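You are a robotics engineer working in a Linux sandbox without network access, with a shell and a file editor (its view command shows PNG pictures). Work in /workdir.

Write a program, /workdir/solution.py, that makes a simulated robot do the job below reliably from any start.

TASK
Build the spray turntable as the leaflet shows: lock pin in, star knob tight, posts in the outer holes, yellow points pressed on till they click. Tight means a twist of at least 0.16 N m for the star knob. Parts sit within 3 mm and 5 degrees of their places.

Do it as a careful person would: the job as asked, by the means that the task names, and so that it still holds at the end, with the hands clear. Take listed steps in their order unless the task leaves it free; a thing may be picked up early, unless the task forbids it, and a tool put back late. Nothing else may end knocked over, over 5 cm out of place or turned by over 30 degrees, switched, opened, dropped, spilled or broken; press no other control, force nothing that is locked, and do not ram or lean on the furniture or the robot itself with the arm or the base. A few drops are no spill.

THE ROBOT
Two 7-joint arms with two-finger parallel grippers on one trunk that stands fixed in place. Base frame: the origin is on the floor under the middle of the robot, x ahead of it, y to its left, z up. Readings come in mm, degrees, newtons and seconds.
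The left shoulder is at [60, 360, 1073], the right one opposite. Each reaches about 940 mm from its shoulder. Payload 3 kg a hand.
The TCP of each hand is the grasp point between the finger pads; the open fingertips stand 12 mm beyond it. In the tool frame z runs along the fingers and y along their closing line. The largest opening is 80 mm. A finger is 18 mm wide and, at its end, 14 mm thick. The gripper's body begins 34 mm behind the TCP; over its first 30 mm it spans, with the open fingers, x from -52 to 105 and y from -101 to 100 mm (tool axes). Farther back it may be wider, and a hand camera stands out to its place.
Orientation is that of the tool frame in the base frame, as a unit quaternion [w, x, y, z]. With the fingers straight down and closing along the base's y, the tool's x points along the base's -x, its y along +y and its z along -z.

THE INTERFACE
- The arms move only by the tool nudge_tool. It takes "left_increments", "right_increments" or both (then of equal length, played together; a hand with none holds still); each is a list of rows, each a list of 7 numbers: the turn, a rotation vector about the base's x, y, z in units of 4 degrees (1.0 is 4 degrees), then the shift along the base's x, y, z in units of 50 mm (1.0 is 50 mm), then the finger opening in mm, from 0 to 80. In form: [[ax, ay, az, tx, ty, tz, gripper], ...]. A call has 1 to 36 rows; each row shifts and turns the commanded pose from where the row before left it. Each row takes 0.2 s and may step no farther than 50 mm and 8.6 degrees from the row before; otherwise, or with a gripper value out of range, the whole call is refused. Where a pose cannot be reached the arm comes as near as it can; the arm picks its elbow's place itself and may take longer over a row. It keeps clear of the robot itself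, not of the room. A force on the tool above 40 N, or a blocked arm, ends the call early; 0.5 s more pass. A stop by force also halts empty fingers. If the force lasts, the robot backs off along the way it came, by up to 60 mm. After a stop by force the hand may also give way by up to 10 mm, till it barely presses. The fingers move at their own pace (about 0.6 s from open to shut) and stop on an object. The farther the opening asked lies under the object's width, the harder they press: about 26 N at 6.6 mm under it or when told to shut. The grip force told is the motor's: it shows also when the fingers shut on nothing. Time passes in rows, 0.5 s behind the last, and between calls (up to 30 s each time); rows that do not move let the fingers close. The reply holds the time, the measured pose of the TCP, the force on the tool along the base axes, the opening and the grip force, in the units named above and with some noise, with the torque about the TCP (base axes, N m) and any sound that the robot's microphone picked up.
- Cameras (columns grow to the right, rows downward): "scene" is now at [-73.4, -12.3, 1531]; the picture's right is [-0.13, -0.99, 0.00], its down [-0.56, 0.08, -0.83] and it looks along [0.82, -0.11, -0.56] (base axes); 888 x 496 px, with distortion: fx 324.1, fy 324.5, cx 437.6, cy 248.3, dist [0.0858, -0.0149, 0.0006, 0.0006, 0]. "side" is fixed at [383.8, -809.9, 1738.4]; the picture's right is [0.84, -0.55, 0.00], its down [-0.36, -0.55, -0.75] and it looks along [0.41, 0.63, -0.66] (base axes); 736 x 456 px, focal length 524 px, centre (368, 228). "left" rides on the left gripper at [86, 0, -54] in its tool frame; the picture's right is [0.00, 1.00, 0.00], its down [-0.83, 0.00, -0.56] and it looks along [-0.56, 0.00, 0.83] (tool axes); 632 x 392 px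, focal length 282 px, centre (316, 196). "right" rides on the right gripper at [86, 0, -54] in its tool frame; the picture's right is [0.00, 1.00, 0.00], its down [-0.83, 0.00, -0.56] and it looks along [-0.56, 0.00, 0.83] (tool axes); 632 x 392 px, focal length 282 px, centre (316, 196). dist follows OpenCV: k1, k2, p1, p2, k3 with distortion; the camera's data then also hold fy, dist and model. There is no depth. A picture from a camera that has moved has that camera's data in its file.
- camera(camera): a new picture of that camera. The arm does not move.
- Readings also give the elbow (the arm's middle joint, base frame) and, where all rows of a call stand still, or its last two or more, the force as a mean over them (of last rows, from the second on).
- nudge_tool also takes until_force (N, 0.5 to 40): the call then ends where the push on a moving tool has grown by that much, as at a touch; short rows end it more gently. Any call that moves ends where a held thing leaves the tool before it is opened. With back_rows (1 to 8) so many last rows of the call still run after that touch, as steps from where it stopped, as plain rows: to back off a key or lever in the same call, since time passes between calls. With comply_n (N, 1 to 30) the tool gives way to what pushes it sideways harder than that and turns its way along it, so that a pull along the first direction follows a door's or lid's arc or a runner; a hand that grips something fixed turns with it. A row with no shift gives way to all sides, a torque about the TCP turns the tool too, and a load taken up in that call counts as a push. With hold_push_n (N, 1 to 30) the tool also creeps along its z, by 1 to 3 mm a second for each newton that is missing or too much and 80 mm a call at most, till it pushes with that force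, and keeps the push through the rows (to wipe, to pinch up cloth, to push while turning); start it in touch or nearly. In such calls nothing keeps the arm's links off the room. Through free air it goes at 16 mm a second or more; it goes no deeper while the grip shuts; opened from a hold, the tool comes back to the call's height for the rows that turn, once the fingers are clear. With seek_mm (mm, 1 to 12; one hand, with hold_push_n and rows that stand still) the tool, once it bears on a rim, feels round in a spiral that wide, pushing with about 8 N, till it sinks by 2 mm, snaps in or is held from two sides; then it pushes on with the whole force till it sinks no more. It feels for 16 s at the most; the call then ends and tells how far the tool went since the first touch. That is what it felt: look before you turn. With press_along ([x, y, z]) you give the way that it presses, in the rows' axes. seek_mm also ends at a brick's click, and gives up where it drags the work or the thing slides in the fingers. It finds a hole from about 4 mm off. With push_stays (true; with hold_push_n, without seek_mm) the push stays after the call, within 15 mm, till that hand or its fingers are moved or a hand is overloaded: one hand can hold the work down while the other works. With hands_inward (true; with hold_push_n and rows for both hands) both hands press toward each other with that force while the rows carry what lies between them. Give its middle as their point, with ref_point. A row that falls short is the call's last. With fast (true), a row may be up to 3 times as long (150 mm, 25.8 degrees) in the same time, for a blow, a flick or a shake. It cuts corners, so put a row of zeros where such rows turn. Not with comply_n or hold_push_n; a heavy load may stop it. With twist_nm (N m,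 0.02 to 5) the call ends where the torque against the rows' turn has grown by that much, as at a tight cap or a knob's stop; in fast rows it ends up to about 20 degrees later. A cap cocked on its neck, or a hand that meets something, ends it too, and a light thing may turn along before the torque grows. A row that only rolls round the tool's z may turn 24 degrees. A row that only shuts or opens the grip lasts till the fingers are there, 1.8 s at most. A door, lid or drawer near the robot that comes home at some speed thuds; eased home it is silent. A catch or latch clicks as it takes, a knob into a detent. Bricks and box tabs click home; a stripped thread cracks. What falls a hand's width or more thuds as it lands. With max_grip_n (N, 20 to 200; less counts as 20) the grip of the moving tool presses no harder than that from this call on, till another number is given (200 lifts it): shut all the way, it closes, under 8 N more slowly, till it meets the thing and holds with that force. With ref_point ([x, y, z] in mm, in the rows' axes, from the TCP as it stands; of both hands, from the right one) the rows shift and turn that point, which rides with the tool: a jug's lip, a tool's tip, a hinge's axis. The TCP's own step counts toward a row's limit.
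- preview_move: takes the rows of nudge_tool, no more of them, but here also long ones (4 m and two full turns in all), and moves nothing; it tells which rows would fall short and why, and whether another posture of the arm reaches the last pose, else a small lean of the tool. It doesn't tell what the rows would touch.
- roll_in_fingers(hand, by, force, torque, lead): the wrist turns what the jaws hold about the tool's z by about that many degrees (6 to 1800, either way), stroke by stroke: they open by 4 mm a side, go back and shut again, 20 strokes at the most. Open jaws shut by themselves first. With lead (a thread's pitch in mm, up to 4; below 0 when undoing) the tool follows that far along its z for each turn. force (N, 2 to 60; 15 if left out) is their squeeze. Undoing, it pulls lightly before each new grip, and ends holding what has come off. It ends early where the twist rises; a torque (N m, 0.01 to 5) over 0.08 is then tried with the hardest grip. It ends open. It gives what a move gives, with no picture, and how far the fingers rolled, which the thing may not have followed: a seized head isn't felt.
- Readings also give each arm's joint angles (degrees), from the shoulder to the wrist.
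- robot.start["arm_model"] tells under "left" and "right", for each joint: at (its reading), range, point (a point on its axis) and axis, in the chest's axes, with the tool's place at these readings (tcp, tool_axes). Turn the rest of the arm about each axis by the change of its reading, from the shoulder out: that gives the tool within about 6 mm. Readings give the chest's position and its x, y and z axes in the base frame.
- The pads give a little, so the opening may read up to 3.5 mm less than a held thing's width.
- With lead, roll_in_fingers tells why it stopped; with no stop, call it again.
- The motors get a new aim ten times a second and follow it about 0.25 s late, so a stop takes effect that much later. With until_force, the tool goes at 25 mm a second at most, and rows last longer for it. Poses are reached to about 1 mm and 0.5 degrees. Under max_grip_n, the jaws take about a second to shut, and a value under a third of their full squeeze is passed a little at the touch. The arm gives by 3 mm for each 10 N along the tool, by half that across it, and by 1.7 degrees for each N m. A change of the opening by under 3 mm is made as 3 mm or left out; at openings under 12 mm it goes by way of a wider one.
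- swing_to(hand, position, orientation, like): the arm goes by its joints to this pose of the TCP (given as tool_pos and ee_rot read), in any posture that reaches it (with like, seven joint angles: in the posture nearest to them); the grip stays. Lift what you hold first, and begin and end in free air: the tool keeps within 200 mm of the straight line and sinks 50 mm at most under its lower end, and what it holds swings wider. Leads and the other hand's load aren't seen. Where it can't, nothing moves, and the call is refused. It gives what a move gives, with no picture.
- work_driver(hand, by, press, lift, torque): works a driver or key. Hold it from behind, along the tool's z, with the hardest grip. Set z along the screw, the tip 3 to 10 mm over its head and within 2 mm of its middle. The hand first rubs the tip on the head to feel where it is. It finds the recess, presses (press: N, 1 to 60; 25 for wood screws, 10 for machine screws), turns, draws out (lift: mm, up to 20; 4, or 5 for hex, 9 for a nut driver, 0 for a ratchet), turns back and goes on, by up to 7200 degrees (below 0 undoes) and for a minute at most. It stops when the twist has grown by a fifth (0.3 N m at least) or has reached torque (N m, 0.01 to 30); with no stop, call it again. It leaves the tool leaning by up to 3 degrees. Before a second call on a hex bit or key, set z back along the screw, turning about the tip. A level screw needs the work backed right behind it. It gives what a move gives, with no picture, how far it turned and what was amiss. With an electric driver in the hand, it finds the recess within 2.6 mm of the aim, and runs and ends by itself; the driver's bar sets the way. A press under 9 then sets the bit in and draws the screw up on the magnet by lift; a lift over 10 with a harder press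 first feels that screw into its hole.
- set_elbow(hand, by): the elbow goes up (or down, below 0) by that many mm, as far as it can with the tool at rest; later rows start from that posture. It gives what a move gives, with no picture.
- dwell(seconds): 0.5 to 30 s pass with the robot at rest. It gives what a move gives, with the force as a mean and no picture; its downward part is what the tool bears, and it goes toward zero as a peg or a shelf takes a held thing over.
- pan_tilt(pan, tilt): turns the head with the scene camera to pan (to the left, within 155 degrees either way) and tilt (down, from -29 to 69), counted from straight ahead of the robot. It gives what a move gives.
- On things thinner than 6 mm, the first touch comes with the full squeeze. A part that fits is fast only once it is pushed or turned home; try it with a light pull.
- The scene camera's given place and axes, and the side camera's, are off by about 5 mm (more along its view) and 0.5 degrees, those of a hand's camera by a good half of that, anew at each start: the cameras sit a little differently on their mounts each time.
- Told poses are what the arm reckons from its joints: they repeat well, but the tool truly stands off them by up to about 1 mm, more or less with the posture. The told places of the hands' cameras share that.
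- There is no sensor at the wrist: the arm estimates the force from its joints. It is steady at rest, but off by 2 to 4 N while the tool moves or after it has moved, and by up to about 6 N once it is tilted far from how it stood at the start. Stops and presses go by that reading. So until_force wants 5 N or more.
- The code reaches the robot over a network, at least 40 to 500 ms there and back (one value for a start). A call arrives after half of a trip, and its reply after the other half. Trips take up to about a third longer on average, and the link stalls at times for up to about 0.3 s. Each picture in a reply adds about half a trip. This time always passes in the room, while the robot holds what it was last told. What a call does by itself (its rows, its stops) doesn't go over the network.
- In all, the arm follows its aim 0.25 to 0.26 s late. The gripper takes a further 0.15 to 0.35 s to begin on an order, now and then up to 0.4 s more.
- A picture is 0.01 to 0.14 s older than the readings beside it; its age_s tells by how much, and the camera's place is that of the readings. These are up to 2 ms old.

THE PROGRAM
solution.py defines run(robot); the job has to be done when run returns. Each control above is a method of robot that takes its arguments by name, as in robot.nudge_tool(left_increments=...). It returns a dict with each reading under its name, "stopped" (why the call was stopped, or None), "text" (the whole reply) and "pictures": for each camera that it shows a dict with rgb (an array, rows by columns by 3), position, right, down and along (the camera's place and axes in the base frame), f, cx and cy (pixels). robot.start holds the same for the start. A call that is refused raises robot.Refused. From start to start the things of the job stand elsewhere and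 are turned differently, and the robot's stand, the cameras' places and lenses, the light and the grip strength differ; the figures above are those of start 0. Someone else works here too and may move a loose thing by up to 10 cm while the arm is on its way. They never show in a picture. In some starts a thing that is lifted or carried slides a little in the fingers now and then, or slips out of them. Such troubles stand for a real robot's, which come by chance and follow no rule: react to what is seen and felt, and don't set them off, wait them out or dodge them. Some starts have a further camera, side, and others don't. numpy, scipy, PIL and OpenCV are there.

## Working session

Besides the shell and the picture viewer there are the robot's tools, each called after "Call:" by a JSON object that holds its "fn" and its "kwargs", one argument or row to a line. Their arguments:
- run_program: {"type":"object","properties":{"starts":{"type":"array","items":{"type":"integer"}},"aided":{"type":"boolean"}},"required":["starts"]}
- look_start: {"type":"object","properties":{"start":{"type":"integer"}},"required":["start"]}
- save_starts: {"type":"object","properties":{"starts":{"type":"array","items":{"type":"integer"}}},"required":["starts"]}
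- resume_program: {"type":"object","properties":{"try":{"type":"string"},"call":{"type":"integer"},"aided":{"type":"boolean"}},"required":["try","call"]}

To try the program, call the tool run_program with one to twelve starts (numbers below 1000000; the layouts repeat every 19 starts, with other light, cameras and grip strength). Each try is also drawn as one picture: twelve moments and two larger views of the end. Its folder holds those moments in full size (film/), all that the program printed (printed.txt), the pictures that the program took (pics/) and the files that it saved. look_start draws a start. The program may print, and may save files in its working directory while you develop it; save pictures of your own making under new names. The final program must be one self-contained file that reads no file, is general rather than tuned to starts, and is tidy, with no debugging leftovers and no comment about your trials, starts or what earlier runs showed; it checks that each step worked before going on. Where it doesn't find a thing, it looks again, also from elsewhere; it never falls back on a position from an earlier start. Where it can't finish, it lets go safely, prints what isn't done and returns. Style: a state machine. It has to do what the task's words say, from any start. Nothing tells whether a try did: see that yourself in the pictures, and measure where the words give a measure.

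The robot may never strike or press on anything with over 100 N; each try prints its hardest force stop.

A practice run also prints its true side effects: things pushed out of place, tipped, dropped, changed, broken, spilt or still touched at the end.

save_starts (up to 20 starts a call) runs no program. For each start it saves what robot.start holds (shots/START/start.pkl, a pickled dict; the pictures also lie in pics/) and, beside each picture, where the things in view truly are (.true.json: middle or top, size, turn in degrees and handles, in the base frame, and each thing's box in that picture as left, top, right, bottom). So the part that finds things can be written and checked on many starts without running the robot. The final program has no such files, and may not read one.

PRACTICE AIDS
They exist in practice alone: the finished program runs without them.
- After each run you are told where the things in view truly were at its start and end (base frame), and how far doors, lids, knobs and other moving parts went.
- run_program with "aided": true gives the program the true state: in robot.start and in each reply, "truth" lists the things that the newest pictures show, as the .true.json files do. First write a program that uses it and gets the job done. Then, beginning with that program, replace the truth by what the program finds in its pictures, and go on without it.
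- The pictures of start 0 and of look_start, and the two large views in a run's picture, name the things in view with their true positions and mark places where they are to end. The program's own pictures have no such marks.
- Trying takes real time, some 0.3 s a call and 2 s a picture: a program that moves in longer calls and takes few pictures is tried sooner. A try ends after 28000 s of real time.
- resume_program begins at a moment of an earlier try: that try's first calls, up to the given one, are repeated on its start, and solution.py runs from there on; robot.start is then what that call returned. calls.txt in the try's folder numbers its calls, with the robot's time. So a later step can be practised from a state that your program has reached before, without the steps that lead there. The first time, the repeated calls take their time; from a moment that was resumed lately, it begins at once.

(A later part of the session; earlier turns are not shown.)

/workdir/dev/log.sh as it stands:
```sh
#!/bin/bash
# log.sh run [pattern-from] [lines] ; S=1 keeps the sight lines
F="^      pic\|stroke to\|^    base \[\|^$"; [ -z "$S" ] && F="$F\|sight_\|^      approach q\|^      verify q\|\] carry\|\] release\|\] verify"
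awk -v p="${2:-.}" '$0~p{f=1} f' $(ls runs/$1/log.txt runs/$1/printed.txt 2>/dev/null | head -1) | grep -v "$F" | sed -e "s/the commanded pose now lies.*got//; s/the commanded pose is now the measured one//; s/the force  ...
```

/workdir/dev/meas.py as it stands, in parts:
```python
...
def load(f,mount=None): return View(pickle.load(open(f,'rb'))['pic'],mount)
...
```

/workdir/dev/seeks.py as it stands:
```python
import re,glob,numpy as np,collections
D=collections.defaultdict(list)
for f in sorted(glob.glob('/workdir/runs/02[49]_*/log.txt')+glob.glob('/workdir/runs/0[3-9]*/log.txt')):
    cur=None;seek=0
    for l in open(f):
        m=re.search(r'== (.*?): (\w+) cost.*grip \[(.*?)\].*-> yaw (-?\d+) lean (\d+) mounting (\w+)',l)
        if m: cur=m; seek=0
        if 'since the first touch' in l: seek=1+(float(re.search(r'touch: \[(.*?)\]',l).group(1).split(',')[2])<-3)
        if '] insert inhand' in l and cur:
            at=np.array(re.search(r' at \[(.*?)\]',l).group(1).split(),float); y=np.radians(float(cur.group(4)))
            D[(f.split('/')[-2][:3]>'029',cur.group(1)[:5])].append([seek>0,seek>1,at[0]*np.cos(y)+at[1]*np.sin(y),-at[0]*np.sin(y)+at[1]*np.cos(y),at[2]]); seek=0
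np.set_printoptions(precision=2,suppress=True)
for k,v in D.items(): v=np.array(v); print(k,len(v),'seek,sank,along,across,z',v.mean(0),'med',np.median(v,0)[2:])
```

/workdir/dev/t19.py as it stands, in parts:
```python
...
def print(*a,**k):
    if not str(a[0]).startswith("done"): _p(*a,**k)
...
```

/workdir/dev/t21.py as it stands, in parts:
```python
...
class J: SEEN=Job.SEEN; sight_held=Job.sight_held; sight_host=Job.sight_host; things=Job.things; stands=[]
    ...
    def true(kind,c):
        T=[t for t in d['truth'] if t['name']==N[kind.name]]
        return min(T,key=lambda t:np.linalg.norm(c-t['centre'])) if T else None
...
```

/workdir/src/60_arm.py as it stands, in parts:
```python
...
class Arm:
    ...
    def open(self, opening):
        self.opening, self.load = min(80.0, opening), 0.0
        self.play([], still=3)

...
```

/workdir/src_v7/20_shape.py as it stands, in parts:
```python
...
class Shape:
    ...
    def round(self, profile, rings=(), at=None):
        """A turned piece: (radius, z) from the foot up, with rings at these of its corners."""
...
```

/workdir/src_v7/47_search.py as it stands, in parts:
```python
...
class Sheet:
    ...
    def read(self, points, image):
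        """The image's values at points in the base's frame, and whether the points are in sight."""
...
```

```bash
cd /workdir && python3 dev/cones.py point; python3 dev/seeks.py; cat solution.py | head -80
```

```text
027_start84 point 1 r yaw 29 lean 30 ih -0.6 -0.9 r-4.5 host q0.66 d [ 1.73 -0.37 0. ] along -0.5 across -0.4 z 12.8 [0.0, 0.6, 0.3]
027_start87 point 1 r yaw 29 lean 30 ih -0.4 -1.5 r-5.1 host q0.73 d [ 0.59 -0.39 0. ] along 2.6 across 1.5 z 2.4 [1.6, 2.2, -6.5]
027_start92 point 1 r yaw -165 lean 10 ih -0.6 -0.9 r0.0 host q0.76 d [-1.51 -0.66 0.01] along 0.9 across -0.2 z 0.3 [-0.8, -0.1, -6.8]
029_start100 point 1 r yaw 28 lean 30 ih -0.6 -0.9 r-5.2 host q0.70 d [ 0.45 -0.13 -0.01] along 0.3 across -1.5 z 11.0 [1.4, -1.2, -0.7]
029_start100 point 1 r yaw 28 lean 30 ih -1.2 -2.1 r-10.2 host q0.59 d [ 0.31 -0.42 0.03] along 2.8 across -1.0 z 12.9 [-0.6, 1.2, -1.2]
029_start102 point 1 r yaw 29 lean 0 ih -0.7 -1.0 r-2.4 host q0.63 d [ 0.04 -0.07 -0.02] along 2.9 across 0.7 z -0.0 [2.4, 1.6, -8.0]
029_start108 point 1 r yaw 29 lean 30 ih -0.5 -0.8 r-4.3 host q0.64 d [ 0.93 -0.07 0.03] along 2.7 across -2.7 z 12.0 [2.7, 0.7, 0.1]
029_start108 point 1 r yaw 29 lean 30 ih -0.5 -0.8 r-5.0 host q0.63 d [1.49 0.12 0.02] along 3.5 across 0.9 z 1.3 [1.3, 1.6, -0.1]
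029_start108 point 2 l yaw -15 lean 10 ih 0.0 0.0 r-3.5 host q0.05 d [0.37 0.26 0.01] along -1.0 across -0.5 z 0.9 [-0.8, -0.5, -13.6]
(False, 'rolle') 96 seek,sank,along,across,z [0.11 0.11 0.47 0.03 0.37] med [0.45 0.01 0.34]
(False, 'bushi') 24 seek,sank,along,across,z [ 0.    0.    0.32  0.01 -0.48] med [ 0.19  0.05 -0.52]
(False, 'platt') 23 seek,sank,along,across,z [ 1.    0.3   0.21 -0.12  1.05] med [ 0.12 -0.19  0.84]
(False, 'lock ') 23 seek,sank,along,across,z [0.13 0.13 1.13 0.14 0.05] med [0.9  0.18 0.15]
(False, 'long ') 23 seek,sank,along,across,z [ 0.    0.   -0.08  0.02 -0.07] med [ 0.04  0.05 -0.04]
(False, 'short') 24 seek,sank,along,across,z [ 0.5   0.38 -0.44  0.07  5.27] med [0.   0.21 3.18]
(False, 'washe') 23 seek,sank,along,across,z [ 0.04  0.04  0.12  0.01 -0.01] med [0.17 0.02 0.  ]
(False, 'star ') 23 seek,sank,along,across,z [0.09 0.09 0.26 0.11 0.4 ] med [0.3  0.1  0.39]
(False, 'post ') 92 seek,sank,along,across,z [ 0.36  0.28  1.12 -0.03 -0.13] med [ 0.85  0.1  -0.13]
(False, 'point') 91 seek,sank,along,across,z [0.07 0.02 0.35 0.02 1.24] med [0.28 0.06 1.  ]
import numpy as np
def run(robot):
    rng = np.random.default_rng(1)
    def go(d, g, n=1, still=0):
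        r = robot.nudge_tool(right_increments=[[0, 0, 0, *(np.array(d) / 50 / n), g]] * n + [[0] * 6 + [g]] * still)
        h = [l for l in r['text'].split('\n') if 'heard' in l or 'stopped' in l]
        if h: print('   ', d, g, h)
        return r
    def posts():
        t = robot.camera(camera='scene').get('truth') or []
        return sorted((round(q['centre'][0]), round(q['centre'][1]), round(q['centre'][2]), q['tilt']) for q in t if q['name'] == 'riser post')
    go((0, 0, 12.2), 0, 11, 1); go((0, 0, 0), 32, 3); print(posts())
    for name, depth, side, unload, n in (('A', 12, 0, 1, 6), ('B', 12, 2, 1, 8), ('C', 22, 0, 1, 6), ('D', 22, 2, 1, 6), ('E', 6, 1, 0, 6)):
        for i in range(n):
            go((0, 0, 0), 0, 4); s = rng.uniform(-side, side, 2)
            r = go((*s, -depth), 0, 8, 2)
            if unload: u = go((0, 0, depth), 0, depth, 1)
            go((0, 0, 0), 32, 3); go((*-s, 0 if unload else depth), 32, 1, 1)
            P = posts(); bad = [p for p in P if not 1064 < p[2] < 1067 or p[3] > 2]
            if i == 0 or bad: print(name, i, s.round(1), r['right_tool_pos'][2], r['right_contact_force'], u['right_contact_force'], len(P), bad)
            if any(p[1] > 50 for p in bad): return
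```

```bash
cd /workdir && ls runs/031_start108 runs/031_start108/pics | head -30; cat runs/031_start108/printed.txt; python3 - <<'E'
import json,glob
f=sorted(glob.glob('/workdir/shots/0/pics/*.true.json'))[0]
d=json.load(open(f)); 
T=d if isinstance(d,list) else d.get('things',d)
for t in (T if isinstance(T,list) else [T]):
    if 'post' in str(t.get('name')) or 'arm' in str(t.get('name')): print(t)
E
grep -n "OPEN_BY\s*,\|LET_GO_BY\s*=\|LOOK_FROM\s*=\|^OPEN_BY" src/*.py | head; tail -3 runs/029_start108/calls.txt; sed -n 826,840p runs/029_start108/calls.txt | cut -c1-200
```

```text
runs/031_start108:
calls.txt
film
film.png
pics
printed.txt
solution.py

runs/031_start108/pics:
901_scene.json
901_scene.png
907_scene.json
907_scene.png
[(661, -34, 1066, 0), (756, 97, 1066, 0), (849, -36, 1065, 0)]
A 0 [0. 0.] 1094.8 [0.8, -2.2, 17.1] [0.2, -2.7, 2.5] 3 [(754, 97, 1066, 4)]
{'name': 'long arm', 'centre': [805.0, -480.0, 985.0], 'size': [300.0, 24.0, 18.0], 'yaw': 0.0, 'tilt': 0, 'foot_top_z': [976.0, 994.0]}
{'name': 'short arm', 'centre': [770.0, -420.0, 985.0], 'size': [220.0, 20.0, 18.0], 'yaw': 0.0, 'tilt': 0, 'foot_top_z': [976.0, 994.0]}
{'name': 'riser post', 'centre': [670.0, -360.0, 999.0], 'size': [20.0, 20.0, 44.0], 'yaw': -90.0, 'tilt': 0, 'foot_top_z': [977.0, 1021.0]}
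{'name': 'riser post', 'centre': [726.0, -360.0, 999.0], 'size': [20.0, 20.0, 44.0], 'yaw': -90.0, 'tilt': 0, 'foot_top_z': [977.0, 1021.0]}
{'name': 'riser post', 'centre': [782.0, -360.0, 999.0], 'size': [20.0, 20.0, 44.0], 'yaw': -90.0, 'tilt': 0, 'foot_top_z': [977.0, 1021.0]}
{'name': 'riser post', 'centre': [838.0, -360.0, 999.0], 'size': [20.0, 20.0, 44.0], 'yaw': -90.0, 'tilt': 0, 'foot_top_z': [977.0, 1021.0]}
src/55_plan.py:5:OPEN_BY, LET_GO_BY = 14, 8
src/55_plan.py:6:LOOK_FROM = 45.0
src/55_plan.py:110:    def station(self, place, budget, spare=OPEN_BY, rise=LOOK_FROM, drops=(0,), strokes=(0,)):
1760 3114.2 s camera
1761 3119.8 s nudge_tool
1762 3124.7 s nudge_tool
826 1503.8 s nudge_tool
827 1506.7 s nudge_tool
828 1506.9 s camera
829 1508.2 s nudge_tool
830 1509.5 s nudge_tool
831 1510.8 s nudge_tool
832 1512.2 s nudge_tool
833 1513.5 s nudge_tool
834 1514.8 s nudge_tool
835 1518.0 s nudge_tool
836 1519.7 s nudge_tool
837 1521.0 s nudge_tool
838 1522.6 s nudge_tool
839 1522.8 s camera
840 1524.1 s nudge_tool
```

```bash
cd /workdir && cat > solution.py <<'E'
import numpy as np
def run(robot):
    rng = np.random.default_rng(1)
    S = {}
    def go(d, g, n=1, still=0):
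        r = robot.nudge_tool(right_increments=[[0, 0, 0, *(np.array(d) / 50 / n), g]] * n + [[0] * 6 + [g]] * still)
        h = [l for l in r['text'].split('\n') if 'heard' in l or 'stopped' in l]
        if h: print('   ', d, g, h)
        return r
    def show(tag, r):
        t = r.get('truth') or []
        f = lambda n: ' '.join('%d,%d,%d t%d y%d' % (*q['centre'], q['tilt'], q['yaw']) for q in sorted(t, key=lambda q: (round(q['centre'][1] / 60), q['centre'][0])) if q['name'] == n)
        print(tag, r['right_tool_pos'], r['right_contact_force'], '| P', f('riser post'), '| L', f('long arm'), '| B', f('base'), f('turntable base'), '| Pl', f('platter'))
    for c in ('right', 'scene', 'left'):
        r = robot.camera(camera=c); print(c, [q['name'] for q in r['truth']])
    r = robot.camera(camera='scene'); show('start', r)
    for i in range(5): r = go((0, 0, -2), 0, 1, 2); show('down', r)
    for i in range(12): r = go((0, 0, 2), 0, 1, 2); show('up', r)
    r = go((0, 0, 0), 32, 3); show('open', r)
    show('pic', robot.camera(camera='scene'))
E
```

```text
(no output)
```

Call:
{"fn": "resume_program", "kwargs": {
  "try": "029_start108",
  "call": 834,
  "aided": true
}}

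```text
start 108: the program crashed; ended at 1516 s after 4 calls; force stops 0; side effects: tt tip0 is still touched; picture: runs/032_start108/film.png
truly, at the start (base frame, mm): nylon roller middle [675.0, 350.0, 990.0], turned -89.0 degrees; nylon roller middle [675.0, 292.0, 990.0], turned -89.0 degrees; nylon roller middle [675.0, 234.0, 990.0], turned -89.0 degrees; nylon roller middle [675.0, 176.0, 990.0], turned -89.0 degrees; bronze bushing middle [745.0, 350.0, 996.0], turned -90.0 degrees; platter middle [880.0, 280.0, 994.0], turned -90.0 degrees; long arm middle [805.0, -430.0, 985.0], turned 0.0 degrees; short arm middle [770.0, -370.0, 985.0], turned 0.0 degrees; thick washer middle [745.0, 292.0, 985.0], turned -90.0 degrees; lock pin middle [745.0, 165.0, 1000.0], turned -90.0 degrees; riser post middle [670.0, -310.0, 999.0], turned -90.0 degrees; riser post middle [726.0, -310.0, 999.0], turned -90.0 degrees; riser post middle [782.0, -310.0, 999.0], turned -90.0 degrees; riser post middle [838.0, -310.0, 999.0], turned -90.0 degrees; star knob middle [745.0, 227.0, 989.0], turned -90.0 degrees; cone point middle [670.0, -247.0, 993.0], turned -90.0 degrees
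truly, at the end (base frame, mm): nylon roller middle [755.0, 27.0, 1008.0], turned -180.0 degrees; nylon roller middle [693.0, -35.0, 1008.0], turned -90.0 degrees; platter middle [755.0, -35.0, 1040.0], turned -91.0 degrees; long arm middle [755.0, -35.0, 1049.0], turned 90.0 degrees; short arm middle [755.0, -35.0, 1048.0], turned 179.0 degrees; thick washer middle [755.0, -35.0, 1059.0], turned -122.0 degrees; lock pin middle [703.0, -87.0, 1023.0], turned -103.0 degrees; riser post middle [661.0, -34.0, 1066.0], turned -46.0 degrees; riser post middle [849.0, -36.0, 1065.0], turned -10.0 degrees; riser post middle [756.0, 96.0, 1065.0], turned -60.0 degrees; star knob middle [755.0, -35.0, 1075.0], turned -75.0 degrees; cone point middle [756.0, 96.0, 1096.0], turned -64.0 degrees; cone point middle [849.0, -36.0, 1097.0], turned -76.0 degrees; cone point middle [782.0, -247.0, 993.0], turned -90.0 degrees; cone point middle [838.0, -247.0, 993.0], turned -90.0 degrees; turntable base middle [755.0, -35.0, 1025.0], turned -90.0 degrees
right ['nylon roller', 'nylon roller', 'platter', 'long arm', 'short arm', 'thick washer', 'lock pin', 'riser post', 'riser post', 'riser post', 'star knob', 'cone point', 'cone point', 'cone point', 'cone point', 'turntable base']
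scene ['nylon roller', 'nylon roller', 'platter', 'long arm', 'short arm', 'thick washer', 'lock pin', 'riser post', 'riser post', 'riser post', 'star knob', 'cone point', 'cone point', 'cone point', 'cone point', 'turntable base']
left ['nylon roller', 'nylon roller', 'platter', 'long arm', 'short arm', 'thick washer', 'lock pin', 'riser post', 'riser post', 'riser post', 'star knob', 'cone point', 'cone point', 'cone point', 'cone point', 'turntable base']
Traceback (most recent call last):
  File "solution.py", line 16, in run
    r = robot.camera(camera='scene'); show('start', r)
                                      ~~~~^^^^^^^^^^^^
  File "solution.py", line 13, in show
    print(tag, r['right_tool_pos'], r['right_contact_force'], '| P', f('riser post'), '| L', f('long arm'), '| B', f('base'), f('turntable base'), '| Pl', f('platter'))
               ~^^^^^^^^^^^^^^^^^^
KeyError: 'right_tool_pos'
```

```bash
cd /workdir && python3 - <<'E'
s=open('solution.py').read()
s=s.replace("r['right_tool_pos'], r['right_contact_force']","r.get('right_tool_pos'), r.get('right_contact_force')").replace("    for c in ('right', 'scene', 'left'):\n        r = robot.camera(camera=c); print(c, [q['name'] for q in r['truth']])\n","").replace("'| B', f('base'), f('turntable base'), '| Pl', f('platter')","'| B', f('turntable base'), '| Pl', f('platter')")
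open('solution.py','w').write(s)
E
```

```text
(no output)
```

Call:
{"fn": "resume_program", "kwargs": {
  "try": "029_start108",
  "call": 834,
  "aided": true
}}

```text
start 108: the program ran to its end; ended at 1540 s after 20 calls; force stops 0; side effects: none; picture: runs/033_start108/film.png
truly, at the start (base frame, mm): nylon roller middle [675.0, 350.0, 990.0], turned -89.0 degrees; nylon roller middle [675.0, 292.0, 990.0], turned -89.0 degrees; nylon roller middle [675.0, 234.0, 990.0], turned -89.0 degrees; nylon roller middle [675.0, 176.0, 990.0], turned -89.0 degrees; bronze bushing middle [745.0, 350.0, 996.0], turned -90.0 degrees; platter middle [880.0, 280.0, 994.0], turned -90.0 degrees; long arm middle [805.0, -430.0, 985.0], turned 0.0 degrees; short arm middle [770.0, -370.0, 985.0], turned 0.0 degrees; thick washer middle [745.0, 292.0, 985.0], turned -90.0 degrees; lock pin middle [745.0, 165.0, 1000.0], turned -90.0 degrees; riser post middle [670.0, -310.0, 999.0], turned -90.0 degrees; riser post middle [726.0, -310.0, 999.0], turned -90.0 degrees; riser post middle [782.0, -310.0, 999.0], turned -90.0 degrees; riser post middle [838.0, -310.0, 999.0], turned -90.0 degrees; star knob middle [745.0, 227.0, 989.0], turned -90.0 degrees; cone point middle [670.0, -247.0, 993.0], turned -90.0 degrees
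truly, at the end (base frame, mm): nylon roller middle [755.0, 27.0, 1008.0], turned -180.0 degrees; nylon roller middle [693.0, -35.0, 1008.0], turned -90.0 degrees; platter middle [755.0, -35.0, 1040.0], turned -91.0 degrees; long arm middle [755.0, -35.0, 1049.0], turned 90.0 degrees; short arm middle [755.0, -35.0, 1048.0], turned 179.0 degrees; thick washer middle [755.0, -35.0, 1059.0], turned -122.0 degrees; lock pin middle [703.0, -87.0, 1023.0], turned -103.0 degrees; riser post middle [661.0, -34.0, 1066.0], turned -46.0 degrees; riser post middle [849.0, -36.0, 1065.0], turned -10.0 degrees; riser post middle [755.0, 97.0, 1066.0], turned -29.0 degrees; star knob middle [755.0, -35.0, 1075.0], turned -75.0 degrees; cone point middle [754.0, 97.0, 1097.0], turned -33.0 degrees; cone point middle [849.0, -36.0, 1097.0], turned -76.0 degrees; cone point middle [782.0, -247.0, 993.0], turned -90.0 degrees; cone point middle [838.0, -247.0, 993.0], turned -90.0 degrees; turntable base middle [755.0, -35.0, 1025.0], turned -90.0 degrees
61,-34,1066 t0 y-46 849,-36,1065 t0 y-10 755,96,1065 t0 y-61 | L 755,-35,1049 t0 y90 | B 755,-35,1025 t0 y-90 | Pl 755,-35,1040 t0 y-91
up [756.2, 96.7, 1094.8] [-0.2, -1.2, 26.5] | P 661,-34,1066 t0 y-46 849,-36,1065 t0 y-10 755,96,1065 t0 y-61 | L 755,-35,1049 t0 y90 | B 755,-35,1025 t0 y-90 | Pl 755,-35,1040 t0 y-91
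up [756.4, 96.7, 1094.9] [-0.3, -1.2, 23.6] | P 661,-34,1066 t0 y-46 849,-36,1065 t0 y-10 755,96,1065 t0 y-61 | L 755,-35,1049 t0 y90 | B 755,-35,1025 t0 y-90 | Pl 755,-35,1040 t0 y-91
up [756.6, 96.7, 1094.9] [-0.5, -1.1, 20.8] | P 661,-34,1066 t0 y-46 849,-36,1065 t0 y-10 756,96,1065 t0 y-61 | L 755,-35,1049 t0 y90 | B 755,-35,1025 t0 y-90 | Pl 755,-35,1040 t0 y-91
up [756.9, 96.7, 1095.0] [-0.5, -0.9, 18.6] | P 661,-34,1066 t0 y-46 849,-36,1065 t0 y-10 756,96,1065 t0 y-61 | L 755,-35,1049 t0 y90 | B 755,-35,1025 t0 y-90 | Pl 755,-35,1040 t0 y-91
up [756.6, 96.7, 1095.2] [0.7, -0.7, 15.9] | P 661,-34,1066 t0 y-46 849,-36,1065 t0 y-10 756,96,1065 t0 y-61 | L 755,-35,1049 t0 y90 | B 755,-35,1025 t0 y-90 | Pl 755,-35,1040 t0 y-91
up [757.1, 96.9, 1095.3] [-1.3, -1.8, 13.6] | P 661,-34,1066 t0 y-46 849,-36,1065 t0 y-10 756,96,1065 t1 y-61 | L 755,-35,1049 t0 y90 | B 755,-35,1025 t0 y-90 | Pl 755,-35,1040 t0 y-91
up [757.0, 96.7, 1095.4] [0.5, -0.3, 10.9] | P 661,-34,1066 t0 y-46 849,-36,1065 t0 y-10 756,96,1065 t0 y-61 | L 755,-35,1049 t0 y90 | B 755,-35,1025 t0 y-90 | Pl 755,-35,1040 t0 y-91
up [757.1, 96.9, 1095.4] [-0.1, -1.6, 8.1] | P 661,-34,1066 t0 y-46 849,-36,1065 t0 y-10 756,96,1065 t1 y-61 | L 755,-35,1049 t0 y90 | B 755,-35,1025 t0 y-90 | Pl 755,-35,1040 t0 y-91
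up [757.1, 96.7, 1095.5] [0.1, -0.3, 6.8] | P 661,-34,1066 t0 y-46 849,-36,1065 t0 y-10 756,96,1066 t1 y-61 | L 755,-35,1049 t0 y90 | B 755,-35,1025 t0 y-90 | Pl 755,-35,1040 t0 y-91
up [757.0, 96.8, 1095.5] [0.2, 0.7, 3.6] | P 661,-34,1066 t0 y-46 849,-36,1065 t0 y-10 756,96,1066 t1 y-61 | L 755,-35,1049 t0 y90 | B 755,-35,1025 t0 y-90 | Pl 755,-35,1040 t0 y-91
up [757.0, 96.8, 1096.9] [0.2, 0.9, 2.5] | P 661,-34,1066 t0 y-46 849,-36,1065 t0 y-10 756,96,1067 t1 y-61 | L 755,-35,1049 t0 y90 | B 755,-35,1025 t0 y-90 | Pl 755,-35,1040 t0 y-91
open [757.4, 96.6, 1097.0] [0.6, -1.2, 2.4] | P 661,-34,1066 t0 y-46 849,-36,1065 t0 y-10 756,96,1066 t1 y-39 | L 755,-35,1049 t0 y90 | B 755,-35,1025 t0 y-90 | Pl 755,-35,1040 t0 y-91
pic None None | P 661,-34,1066 t0 y-46 849,-36,1065 t0 y-10 755,97,1066 t2 y-35 | L 755,-35,1049 t0 y90 | B 755,-35,1025 t0 y-90 | Pl 755,-35,1040 t0 y-91
```

```bash
cd /workdir && head -8 runs/033_start108/printed.txt | cut -c1-200; cat > solution.py <<'E'
import numpy as np
def run(robot):
    rng = np.random.default_rng(1)
    def go(d, g, n=1, still=0):
        r = robot.nudge_tool(right_increments=[[0, 0, 0, *(np.array(d) / 50 / n), g]] * n + [[0] * 6 + [g]] * still)
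        h = [l for l in r['text'].split('\n') if 'heard' in l or 'stopped' in l]
        if h: print('   ', d, g, h)
        return r
    def P(r):
        t = r.get('truth') or []
        return [q for q in t if q['name'] == 'riser post' and np.hypot(q['centre'][0] - 755, q['centre'][1] - 97) < 60]
    def s(r): return ' '.join('%d,%d,%d t%d y%d' % (*q['centre'], q['tilt'], q['yaw']) for q in P(r)) + ';'
    robot.camera(camera='scene')
    r = go((0, 0, 12.2), 0, 11, 1); z0 = r['right_tool_pos'][2]
    for name, lift, n in (('A', -0.5, 4), ('B', 2, 4), ('C', -0.5, 4), ('D', 2, 4)):
        for i in range(n):
            u = go((0, 0, lift), 0, 1, 1); o = go((0, 0, 0), 32, 3)
            out = [s(u), s(o)] + [s(robot.dwell(seconds=t)) for t in (0.5, 0.5, 2)]
            print(name, i, u['right_tool_pos'], u['right_contact_force'], *out)
            r = go((0, 0, -lift), 32, 1, 1)
            if not P(r) or abs(P(r)[0]['centre'][2] - 1066) > 2: return
            go((0, 0, 0), 0, 4); go((0, 0, -12), 0, 6, 1); go((0, 0, 12), 0, 10, 1)
E
```

```text
start None None | P 661,-34,1066 t0 y-46 849,-36,1065 t0 y-10 756,97,1065 t0 y-60 | L 755,-35,1049 t0 y90 | B 755,-35,1025 t0 y-90 | Pl 755,-35,1040 t0 y-91
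down [756.4, 96.7, 1095.0] [0.5, -1.1, 20.2] | P 661,-34,1066 t0 y-46 849,-36,1065 t0 y-10 756,96,1065 t0 y-60 | L 755,-35,1049 t0 y90 | B 755,-35,1025 t0 y-90 | Pl 755,-35,1040 t0 y-91
down [756.5, 96.8, 1095.0] [-0.9, -2.6, 23.2] | P 661,-34,1066 t0 y-46 849,-36,1065 t0 y-10 756,96,1065 t0 y-61 | L 755,-35,1049 t0 y90 | B 755,-35,1025 t0 y-90 | Pl 755,-35,1040 t0 y-91
down [756.3, 96.6, 1094.9] [1.2, -1.1, 26.3] | P 661,-34,1066 t0 y-46 849,-36,1065 t0 y-10 755,96,1065 t0 y-60 | L 755,-35,1049 t0 y90 | B 755,-35,1025 t0 y-90 | Pl 755,-35,1040 t0 y-91
down [756.3, 96.7, 1094.8] [0.0, -1.1, 28.9] | P 661,-34,1066 t0 y-46 849,-36,1065 t0 y-10 755,96,1065 t0 y-60 | L 755,-35,1049 t0 y90 | B 755,-35,1025 t0 y-90 | Pl 755,-35,1040 t0 y-91
down [756.1, 96.7, 1094.7] [0.2, -0.9, 31.9] | P 661,-34,1066 t0 y-46 849,-36,1065 t0 y-10 755,96,1065 t0 y-60 | L 755,-35,1049 t0 y90 | B 755,-35,1025 t0 y-90 | Pl 755,-35,1040 t0 y-91
up [756.1, 96.7, 1094.8] [-0.1, -1.3, 29.8] | P 661,-34,1066 t0 y-46 849,-36,1065 t0 y-10 755,96,1065 t0 y-61 | L 755,-35,1049 t0 y90 | B 755,-35,1025 t0 y-90 | Pl 755,-35,1040 t0 y-91
up [756.2, 96.7, 1094.8] [-0.2, -1.2, 26.5] | P 661,-34,1066 t0 y-46 849,-36,1065 t0 y-10 755,96,1065 t0 y-61 | L 755,-35,1049 t0 y90 | B 755,-35,1025 t0 y-90 | Pl 755,-35,1040 t0 y-91
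```

Call:
{"fn": "resume_program", "kwargs": {
  "try": "029_start108",
  "call": 834,
  "aided": true
}}

```text
start 108: the program ran to its end; ended at 1592 s after 44 calls; force stops 0; side effects: none; picture: runs/034_start108/film.png
truly, at the start (base frame, mm): nylon roller middle [675.0, 350.0, 990.0], turned -89.0 degrees; nylon roller middle [675.0, 292.0, 990.0], turned -89.0 degrees; nylon roller middle [675.0, 234.0, 990.0], turned -89.0 degrees; nylon roller middle [675.0, 176.0, 990.0], turned -89.0 degrees; bronze bushing middle [745.0, 350.0, 996.0], turned -90.0 degrees; platter middle [880.0, 280.0, 994.0], turned -90.0 degrees; long arm middle [805.0, -430.0, 985.0], turned 0.0 degrees; short arm middle [770.0, -370.0, 985.0], turned 0.0 degrees; thick washer middle [745.0, 292.0, 985.0], turned -90.0 degrees; lock pin middle [745.0, 165.0, 1000.0], turned -90.0 degrees; riser post middle [670.0, -310.0, 999.0], turned -90.0 degrees; riser post middle [726.0, -310.0, 999.0], turned -90.0 degrees; riser post middle [782.0, -310.0, 999.0], turned -90.0 degrees; riser post middle [838.0, -310.0, 999.0], turned -90.0 degrees; star knob middle [745.0, 227.0, 989.0], turned -90.0 degrees; cone point middle [670.0, -247.0, 993.0], turned -90.0 degrees
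truly, at the end (base frame, mm): nylon roller middle [755.0, 27.0, 1008.0], turned -180.0 degrees; nylon roller middle [693.0, -35.0, 1008.0], turned -90.0 degrees; platter middle [755.0, -35.0, 1040.0], turned -91.0 degrees; long arm middle [755.0, -35.0, 1049.0], turned 90.0 degrees; short arm middle [755.0, -35.0, 1048.0], turned 179.0 degrees; thick washer middle [755.0, -35.0, 1059.0], turned -122.0 degrees; lock pin middle [703.0, -87.0, 1023.0], turned -103.0 degrees; riser post middle [661.0, -34.0, 1066.0], turned -46.0 degrees; riser post middle [849.0, -36.0, 1065.0], turned -10.0 degrees; riser post middle [753.0, 95.0, 1070.0], turned -31.0 degrees; star knob middle [755.0, -35.0, 1075.0], turned -75.0 degrees; cone point middle [749.0, 91.0, 1101.0], turned -35.0 degrees; cone point middle [849.0, -36.0, 1097.0], turned -76.0 degrees; cone point middle [782.0, -247.0, 993.0], turned -90.0 degrees; cone point middle [838.0, -247.0, 993.0], turned -90.0 degrees; turntable base middle [755.0, -35.0, 1025.0], turned -90.0 degrees
A 0 [757.0, 96.8, 1095.6] [-0.6, -2.1, 4.2] 756,96,1066 t1 y-60; 756,96,1066 t0 y-61; 756,96,1066 t0 y-61; 756,96,1066 t0 y-61; 756,96,1066 t0 y-61;
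A 1 [757.0, 96.0, 1095.6] [-0.8, -2.1, 5.4] 757,97,1066 t1 y-61; 756,97,1066 t0 y-61; 756,97,1066 t0 y-61; 756,97,1066 t0 y-61; 756,97,1066 t0 y-61;
A 2 [756.9, 96.3, 1095.1] [-2.0, -1.5, 3.8] 756,97,1066 t1 y-62; 756,97,1066 t0 y-62; 756,97,1066 t0 y-62; 756,97,1066 t0 y-62; 756,97,1066 t0 y-62;
A 3 [757.1, 96.0, 1095.1] [-1.5, -1.9, 3.5] 757,97,1066 t2 y-64; 755,95,1068 t9 y-35; 756,97,1066 t0 y-34; 756,97,1066 t0 y-34; 756,97,1066 t0 y-34;
B 0 [756.9, 95.9, 1096.8] [-1.2, -2.2, 2.5] 756,96,1068 t2 y-32; 753,95,1070 t11 y-31; 753,95,1070 t11 y-31; 753,95,1070 t11 y-31; 753,95,1070 t11 y-31;
```

```bash
cd /workdir && cat runs/034_start108/printed.txt | cut -c1-220
```

```text
A 0 [757.0, 96.8, 1095.6] [-0.6, -2.1, 4.2] 756,96,1066 t1 y-60; 756,96,1066 t0 y-61; 756,96,1066 t0 y-61; 756,96,1066 t0 y-61; 756,96,1066 t0 y-61;
A 1 [757.0, 96.0, 1095.6] [-0.8, -2.1, 5.4] 757,97,1066 t1 y-61; 756,97,1066 t0 y-61; 756,97,1066 t0 y-61; 756,97,1066 t0 y-61; 756,97,1066 t0 y-61;
A 2 [756.9, 96.3, 1095.1] [-2.0, -1.5, 3.8] 756,97,1066 t1 y-62; 756,97,1066 t0 y-62; 756,97,1066 t0 y-62; 756,97,1066 t0 y-62; 756,97,1066 t0 y-62;
A 3 [757.1, 96.0, 1095.1] [-1.5, -1.9, 3.5] 757,97,1066 t2 y-64; 755,95,1068 t9 y-35; 756,97,1066 t0 y-34; 756,97,1066 t0 y-34; 756,97,1066 t0 y-34;
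B 0 [756.9, 95.9, 1096.8] [-1.2, -2.2, 2.5] 756,96,1068 t2 y-32; 753,95,1070 t11 y-31; 753,95,1070 t11 y-31; 753,95,1070 t11 y-31; 753,95,1070 t11 y-31;
```

```bash
cd /workdir && cat > solution.py <<'E'
import numpy as np
def run(robot):
    def go(d, g, n=1, still=0, **k):
        r = robot.nudge_tool(right_increments=[[0, 0, 0, *(np.array(d, float) / 50 / n), g]] * n + [[0] * 6 + [g]] * still, **k)
        h = [l for l in r['text'].split('\n') if 'heard' in l or 'stopped' in l]
        if h: print('   ', d, g, h)
        return r
    def P(r, name='riser post'):
        t = r.get('truth') or []
        return next((q for q in t if q['name'] == name and np.hypot(q['centre'][0] - 755, q['centre'][1] - 97) < 40), None)
    robot.camera(camera='scene')
    r = go((0, 0, 12.2), 0, 11, 1); go((0, 0, 0), 32, 3)
    along, across = np.array([.866, .5, 0]), np.array([-.5, .866, 0])
    def plain(): return go((0, 0, 0), 32, 3)
    def steps():
        go((0, 0, 0), 19, 2); go((0, 0, 0), 22.5, 2); go((0, 0, 0), 26, 2); return go((0, 0, 0), 32, 2)
    def soft():
        go((0, 0, 0), 0, 3, max_grip_n=20); r = go((0, 0, 0), 32, 3); go((0, 0, 0), 32, 1, max_grip_n=200); return r
    for name, way, dz in (('steps', steps, -4), ('plain', plain, -4), ('steps', steps, 1), ('soft', soft, 1), ('plain', plain, 1)):
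        out = []
        for d in (along, -along, across, -across, 2 * along, -2 * along, 2 * across, -2 * across):
            go((0, 0, 0), 0, 4); d = d + (0, 0, dz)
            u = go(d, 0, 2, 2); o = way(); r = go(-d, 32, 1, 1)
            a, b = P(u), P(r)
            if b is None: print(name, dz, out, 'LOST at', d, u['right_contact_force']); return
            out.append('t%d f%.0f>t%d dy%d' % (a['tilt'], u['right_contact_force'][2], b['tilt'], (b['yaw'] - a['yaw'] + 180) % 360 - 180))
            if b['tilt'] > 3:
                c = P(r, 'cone point'); e = np.array(c['centre']) - (755.5, 97, 1096.5); out[-1] += ' JAM'
                go(e, 32, 2, 1); go((0, 0, 0), 0, 4); go(-e * (1, 1, 0), 0, 4); go(-e * (0, 0, 1) - (0, 0, 6), 0, 6); go((0, 0, 5), 0, 4); go((0, 0, 0), 32, 3); r = go((0, 0, 1), 32, 1, 1)
                if P(r) is None or P(r)['tilt'] > 3: print(name, dz, out, 'STUCK', P(r)); return
        print(name, dz, out)
E
```

```text
(no output)
```

Call:
{"fn": "resume_program", "kwargs": {
  "try": "029_start108",
  "call": 834,
  "aided": true
}}

```text
start 108: the program ran to its end; ended at 1780 s after 172 calls; force stops 0; side effects: tt tip0 on the floor; tt post3 on the floor; picture: runs/035_start108/film.png
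truly, at the start (base frame, mm): nylon roller middle [675.0, 350.0, 990.0], turned -89.0 degrees; nylon roller middle [675.0, 292.0, 990.0], turned -89.0 degrees; nylon roller middle [675.0, 234.0, 990.0], turned -89.0 degrees; nylon roller middle [675.0, 176.0, 990.0], turned -89.0 degrees; bronze bushing middle [745.0, 350.0, 996.0], turned -90.0 degrees; platter middle [880.0, 280.0, 994.0], turned -90.0 degrees; long arm middle [805.0, -430.0, 985.0], turned 0.0 degrees; short arm middle [770.0, -370.0, 985.0], turned 0.0 degrees; thick washer middle [745.0, 292.0, 985.0], turned -90.0 degrees; lock pin middle [745.0, 165.0, 1000.0], turned -90.0 degrees; riser post middle [670.0, -310.0, 999.0], turned -90.0 degrees; riser post middle [726.0, -310.0, 999.0], turned -90.0 degrees; riser post middle [782.0, -310.0, 999.0], turned -90.0 degrees; riser post middle [838.0, -310.0, 999.0], turned -90.0 degrees; star knob middle [745.0, 227.0, 989.0], turned -90.0 degrees; cone point middle [670.0, -247.0, 993.0], turned -90.0 degrees
truly, at the end (base frame, mm): nylon roller middle [755.0, 27.0, 1008.0], turned -180.0 degrees; nylon roller middle [693.0, -35.0, 1008.0], turned -90.0 degrees; platter middle [755.0, -35.0, 1040.0], turned -91.0 degrees; long arm middle [755.0, -35.0, 1049.0], turned 89.0 degrees; short arm middle [755.0, -35.0, 1048.0], turned 179.0 degrees; thick washer middle [755.0, -35.0, 1059.0], turned -122.0 degrees; lock pin middle [704.0, -87.0, 1023.0], turned -102.0 degrees; riser post middle [670.0, -31.0, 1073.0], turned -13.0 degrees; riser post middle [850.0, -36.0, 1065.0], turned -12.0 degrees; riser post middle [672.0, -261.0, 986.0], turned 92.0 degrees; riser post middle [513.0, -136.0, 10.0], turned 133.0 degrees; star knob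 middle [755.0, -36.0, 1075.0], turned -74.0 degrees; cone point middle [490.0, -157.0, 12.0], turned 133.0 degrees; cone point middle [850.0, -36.0, 1097.0], turned -78.0 degrees; cone point middle [782.0, -247.0, 993.0], turned -90.0 degrees; cone point middle [838.0, -247.0, 993.0], turned -90.0 degrees
steps -4 ['t2 f7>t0 dy0', 't2 f6>t0 dy12', 't2 f4>t0 dy0', 't3 f7>t0 dy8', 't2 f7>t0 dy1', 't2 f7>t0 dy-7', 't1 f5>t0 dy1', 't2 f6>t0 dy2']
plain -4 ['t0 f7>t0 dy0', 't1 f6>t0 dy0', 't2 f7>t0 dy-4', 't2 f6>t4 dy34 JAM', 't7 f7>t0 dy-12', 't2 f7>t0 dy4', 't1 f7>t0 dy0', 't3 f4>t0 dy-66']
steps 1 ['t2 f1>t0 dy25', 't3 f1>t0 dy15', 't2 f2>t0 dy0', 't2 f4>t0 dy24', 't1 f3>t0 dy53', 't1 f2>t0 dy0', 't2 f2>t0 dy15', 't2 f0>t0 dy-62']
    (0, 0, 0) 32 ['heard: thud, thud']
soft 1 ['t1 f1>t0 dy0', 't0 f0>t0 dy0'] LOST at [-0.5    0.866  1.   ] [0.7, -4.0, 0.1]
```

```bash
cd /workdir && cat dev/build.py; grep -n "def leaning" -A12 src/*.py | head -30; sed -n 100,199p src/55_plan.py; grep -h "post is not seen\|point is not seen\|post stopped" runs/0[12]*/log.txt | cut -c1-50 | sort | uniq -c | sort -rn | head; for f in runs/0[12]*/log.txt; do grep -A2 "thud" $f | grep -B2 "\] release" | grep thud | sed "s|^|$f|" | cut -c1-150; done
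```

```text
import sys,glob
# build.py final | dev [resume.pkl] [extra.py]
src='\n\n'.join(open(f).read().rstrip('\n')+'\n' for f in sorted(glob.glob('/workdir/src/*.py')))
if sys.argv[1]=='dev':
    res=[a for a in sys.argv[2:] if a.endswith('.pkl')]
    src+="\nRESUME=%r\nSTATES=[n for n in 'find_base find_cameras survey follow_base choose approach grasp carry align line_up insert tighten click set_down release verify inspect recover put_away drag finish'.split() if hasattr(Job,n)]\n"%('/workdir/'+res[0] if res else None)
    src+=open('/workdir/dev/tail.py').read()
    for a in sys.argv[2:]:
        if a.endswith('.py'): src+='\n'+open(a).read()
open('/workdir/solution.py','w').write(src); compile(src,'solution.py','exec'); print(len(src.splitlines()),'lines')
src/50_room.py:105:def leaning(yaw, lean):
src/50_room.py-106-    """The tool turned by yaw and then leant by a level rotation vector."""
src/50_room.py-107-    return turn(lean[0], lean[1]) @ turn(z=yaw) @ DOWN
src/50_room.py-108-
src/50_room.py-109-
src/50_room.py-110-def yaw_and_lean(tool):
src/50_room.py-111-    axis = np.cross(-UP, tool[:3, 2])
src/50_room.py-112-    lean = unit(axis) * math.degrees(math.atan2(np.linalg.norm(axis), -tool[2, 2]))
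src/50_room.py-113-    return yaw_of(turn(*-lean) @ tool @ DOWN), lean
src/50_room.py-114-
src/50_room.py-115-
src/50_room.py-116-def route(room, reach, start, end, points):
src/50_room.py-117-    """Poses that lead from above start to above end, with the points clear of the room."""
        self.arms, self.room, self.kind, self.tried = arms, room, kind, tried
        self.grips = grips or grips_of(kind)
        self.frames = np.array([grip.pose for grip in self.grips])
        self.widths = np.array([grip.width for grip in self.grips])
        self.own = np.array([[grip.cost for grip in self.grips]] * len(arms))

    def staleness(self, tools):
        misses = [np.abs(tools - tool) for tool in self.tried]
        return sum(3 * ((miss[:, :3, :3].max((1, 2)) < 0.4) & (miss[:, :3, 3].max(1) < 4)) for miss in misses)

    def station(self, place, budget, spare=OPEN_BY, rise=LOOK_FROM, drops=(0,), strokes=(0,)):
        """The hand has to be able to rise from the place, to let go by one of the drops above it, and to turn."""
        spins, budget = np.array(self.kind.spins), np.minimum(budget, OUT_OF_REACH) + 0 * self.own
        poses, drops = np.concatenate([raised(place, drop) @ spins for drop in drops]), np.repeat(drops, len(spins))
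        _, slope, down = np.einsum("pi,gij->jgp", poses[:, 2, :3], self.frames[:, :3, :3])
        g, p = np.nonzero((down < -0.2) & (np.abs(slope) < 0.4) & (budget.max(0) > 0)[:, None])
        worst = np.zeros((len(self.arms), len(g)))
        for stroke in strokes:
            tools = poses[p] @ turn(z=stroke) @ self.frames[g]
            risen = tools + (rise - drops[p])[:, None, None] * (shift(z=1) - SAME)
            costs = np.array([np.maximum(arm.reach.strain(tools, self.room), arm.reach.strain(risen, self.room, 713))
                              for arm in self.arms]) + 2 * drops[p] / max(self.kind.drop, 1)
            costs += self.staleness(tools)
            for width in set(self.widths):
                some = (np.maximum(costs, worst) < budget[:, g]).any(0) & (self.widths[g] == width)
                costs[:, some] += crowding(self.room, tools[some], width, spare)
            worst = np.maximum(worst, costs)
        table = np.full((*self.own.shape, len(poses)), np.inf)
        table[:, g, p] = np.where(worst < budget[:, g], worst, np.inf)
        return Station(table.min(2), poses[table.argmin(2)])

    def seat(self, step, budget, place=None, extra=0.0):
        kind = self.kind
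        station = self.station(step.place if place is None else place, budget - extra, LET_GO_BY, kind.lead + 15,
                               np.linspace(0, kind.drop, 7 if kind.drop else 1),
                               (0, -STROKE / 2, -STROKE) if kind is KNOB else (0,))
        return Station(station.costs + extra, station.poses, step)

    def cheapest(self, source, ends):
        costs = np.array([self.own + source.costs + end.costs for end in ends])
        end, *best = np.unravel_index(costs.argmin(), costs.shape)
        if np.isinf(costs.min()):
            return Move(np.inf)
        return Move(costs.min(), self.arms[best[0]], self.grips[best[1]], source.poses[tuple(best)],
                    ends[end].poses[tuple(best)], ends[end].step)

    def to_seat(self, pose, steps, limit):
        """The first move of the cheapest way to one of the seats, by up to three stops on the board."""
        def seats(budget):
            return [self.seat(step, budget, extra=self.OUT_OF_TURN * i) for i, step in enumerate(steps)]

        source = self.station(pose, limit - self.own)
        direct = self.cheapest(source, seats(limit - self.own - source.costs))
        left = min(limit, direct.cost) - self.DETOUR - (self.own + source.costs).min()
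        if left < 2:
            return direct
        rests = [rest for lean, rest in zip(self.kind.leans, self.kind.rests)
                 if lean == self.kind.leans[0] or 60 < lean < min(lean_of(pose) + 5, 110)]
        stops = [self.station(place, left - self.own) for place in free_places(self.room, self.kind, rests)]
        last = ends = seats(left - self.own)
        for _ in range(3):
            onward = self.own + np.min([end.costs for end in ends], axis=0)
            ends = last + [Station(at.costs + self.DETOUR + (at.costs + onward).min(), at.poses) for at in stops]
        best = min(direct, self.cheapest(source, ends), key=lambda move: move.cost)
        return best if best.cost < limit else Move(np.inf)

    def pressing(self, tools):
        """What it costs each arm to bring the shut fingers to these poses, coming in along the tool."""
        costs = np.array([arm.reach.strain(tools, self.room) for arm in self.arms])
        for rise, back in ((0, 0), (7, WAY_IN), (7, WAY_IN / 3), (7, 2 * WAY_IN / 3)):
            some = np.flatnonzero(costs.min(0) < OUT_OF_REACH)
            poses = shift(z=rise) @ tools[some] @ shift(z=-back)
            costs[:, some[self.room.lift(poses, hand_points(0, 1.5, 3), ducking=back < WAY_IN) > 0]] = np.inf
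        return costs

    def drag(self, pose):
        """A way to draw a hemmed-in part into the open under the shut fingers: the arm and the tool's two ends."""
        room, skin = self.room, carry(pose, self.kind.shape.skin(0, 2))
        ridge = skin[skin[:, 2] > skin[:, 2].max() - 0.8]
        middle = ridge.mean(0)
        end = 0.6 * max(ridge - middle, key=np.linalg.norm)
        tools = np.concatenate([shift(*middle + side * end) @ fingertip_poses() for side in (0, 1, -1)])
        tools = tools[self.pressing(tools).min(0) < OUT_OF_REACH]
        tools = tools[::len(tools) // 300 + 1]
        crowd = cv2.GaussianBlur(np.minimum(room.heights, 80), (0, 0), 26)
        at_start, best = self.pressing(tools) + self.staleness(tools), (np.inf, None, None, None)
        for angle in range(0, 360, 30) if len(tools) else ():
            costs, blocked = at_start, 0.0
            for way in (shift(*length * toward(angle)) for length in (15, 30, 45, 60)):
                costs = np.maximum(costs, self.pressing(way @ tools))
                if costs.min() >= OUT_OF_REACH:
                    break
                blocked += max(room.lift(way, skin[::5], ducking=True)[0] - 2, 0)
                spot = carry(inverse(room.bench) @ way, middle)
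                cost = costs.min() / 2 + blocked + crowd[room.cell(spot)] / 2 + 60 * (1 - on_board(spot))
                if cost < best[0]:
                    cost += min((self.own + self.station(way @ pose, 25).costs).min(), 25)
                arm, tool = np.unravel_index(costs.argmin(), costs.shape)
                best = min(best, (cost, self.arms[arm], tools[tool], way @ tools[tool]), key=lambda option: option[0])
        return best[1:]
     13 verify: the post is not seen to be home
      3 verify: the point is not seen to be home
      3 the post stopped 13.1 mm short of its seat
      2 the post stopped 13.9 mm short of its seat
      2 align: the post is not seen in its hole
      1 the post stopped 14.0 mm short of its seat
      1 the post stopped 13.7 mm short of its seat
      1 the post stopped 13.3 mm short of its seat
      1 the post stopped 13.2 mm short of its seat
runs/024_start67/log.txt      #509 [] ['heard: thud, thud'] [606.5, -268.0, 1070.4] [0.0, 0.2, 0.7]
runs/029_start108/log.txt      #928 [] ['heard: thud'] [755.8, 97.2, 1088.5] [-0.6, -0.8, 1.9]
```

```bash
cd /workdir && grep -c "post is not seen to be home\|point is not seen to be home" runs/0[0-2]*/log.txt | grep -v ":0"; S=1 dev/log.sh 024_start67 "^.49[0-9] t" 30
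```

```text
runs/018_start39/log.txt:2
runs/018_start49/log.txt:1
runs/019_start39/log.txt:1
runs/019_start52/log.txt:4
runs/019_start62/log.txt:4
runs/019_start64/log.txt:1
runs/024_start67/log.txt:1
runs/029_start108/log.txt:2
[492 t885 c0.0] release 
 sight_host q0.71 d [ 0.22 -0.14 -0.04] r [-0. 0. 0.03]
 verify q0.76 d [ 0.36 0.02 -0.42] r [0.12 0.01 0. ]
done: post 2 in its outer hole
[493 t885 c0.1] verify 
[493 t885 c0.2] choose == post 3 in its outer hole: right cost 0.0 grip [ 0. 0. 29.] yaw -0 lean 0 -> yaw 15 lean 0
 approach q0.77 d [-0.27 0.18 -0. ] r [ 0. -0. 0.]
[496 t892 c0.2] approach 
[501 t900 c0.0] grasp w 20.1 gf 35 q [ -2. -0. -3. 129. 0. 51. -6.]
[504 t904 c0.1] carry 
 sight_held q0.62 d [0.62 0.25 0.29] r [ 0.17 -0.44 -0. ]
 sight_held q0.65 d [ 1.03 0.43 -0.11] r [ 0.25 -0.22 0. ]
 sight_host q0.72 d [ 0.63 -0.18 -0.01] r [0. 0. 0.12]
[506 t906 c0.2] align inhand [-0.25 0.05 -0.4 -0.05 -0.47 -0. ] seat [ 0.63 -0.18 -0.01]
 sight_held q0.67 d [ 0.39 0.08 -0.08] r [ 0.09 -0.35 0. ]
 sight_held q0.60 d [ 1.83 0.43 -0.67] r [ 0.21 -1.13 0. ]
[508 t909 c0.1] insert inhand [-0.27 0.02 -0.44 -0.05 -0.83 -0. ] seat [ 0.63 -0.18 -0.01] at [ 0.36 0.1 -0.23] q [ 5. 1. 4. 116. -0. 62. -6.]
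 #509 [] ['heard: thud, thud'] [606.5, -268.0, 1070.4] [0.0, 0.2, 0.7]
[511 t913 c0.0] release 
 sight_host q0.76 d [ 0.34 -0.15 -0.02] r [ 0. 0. -0.33]
 verify q0.15 d [ 0.16 -0.28 2.53] r [1.64 1.2 0.01]
verify: the post is not seen to be home
[513 t916 c0.0] recover 
 pushed_base q0.52 d [0.21 0.12 0.01] r [-0. 0. -0.1]
 pushed_base q0.51 d [ 0.35 0.4 -0. ] r [-0. 0. -0.]
 pushed_base q0.55 d [ 0.65 0.24 -0. ] r [-0. 0. -0.29]
[525 t928 c2.1] survey 
 post [ 102.91 -124.82 10. ] lean 90 
 point [ 82.19 -242.21 17. ] lean 0 
 SEARCH post 0.58; point 0.80 missing []
```

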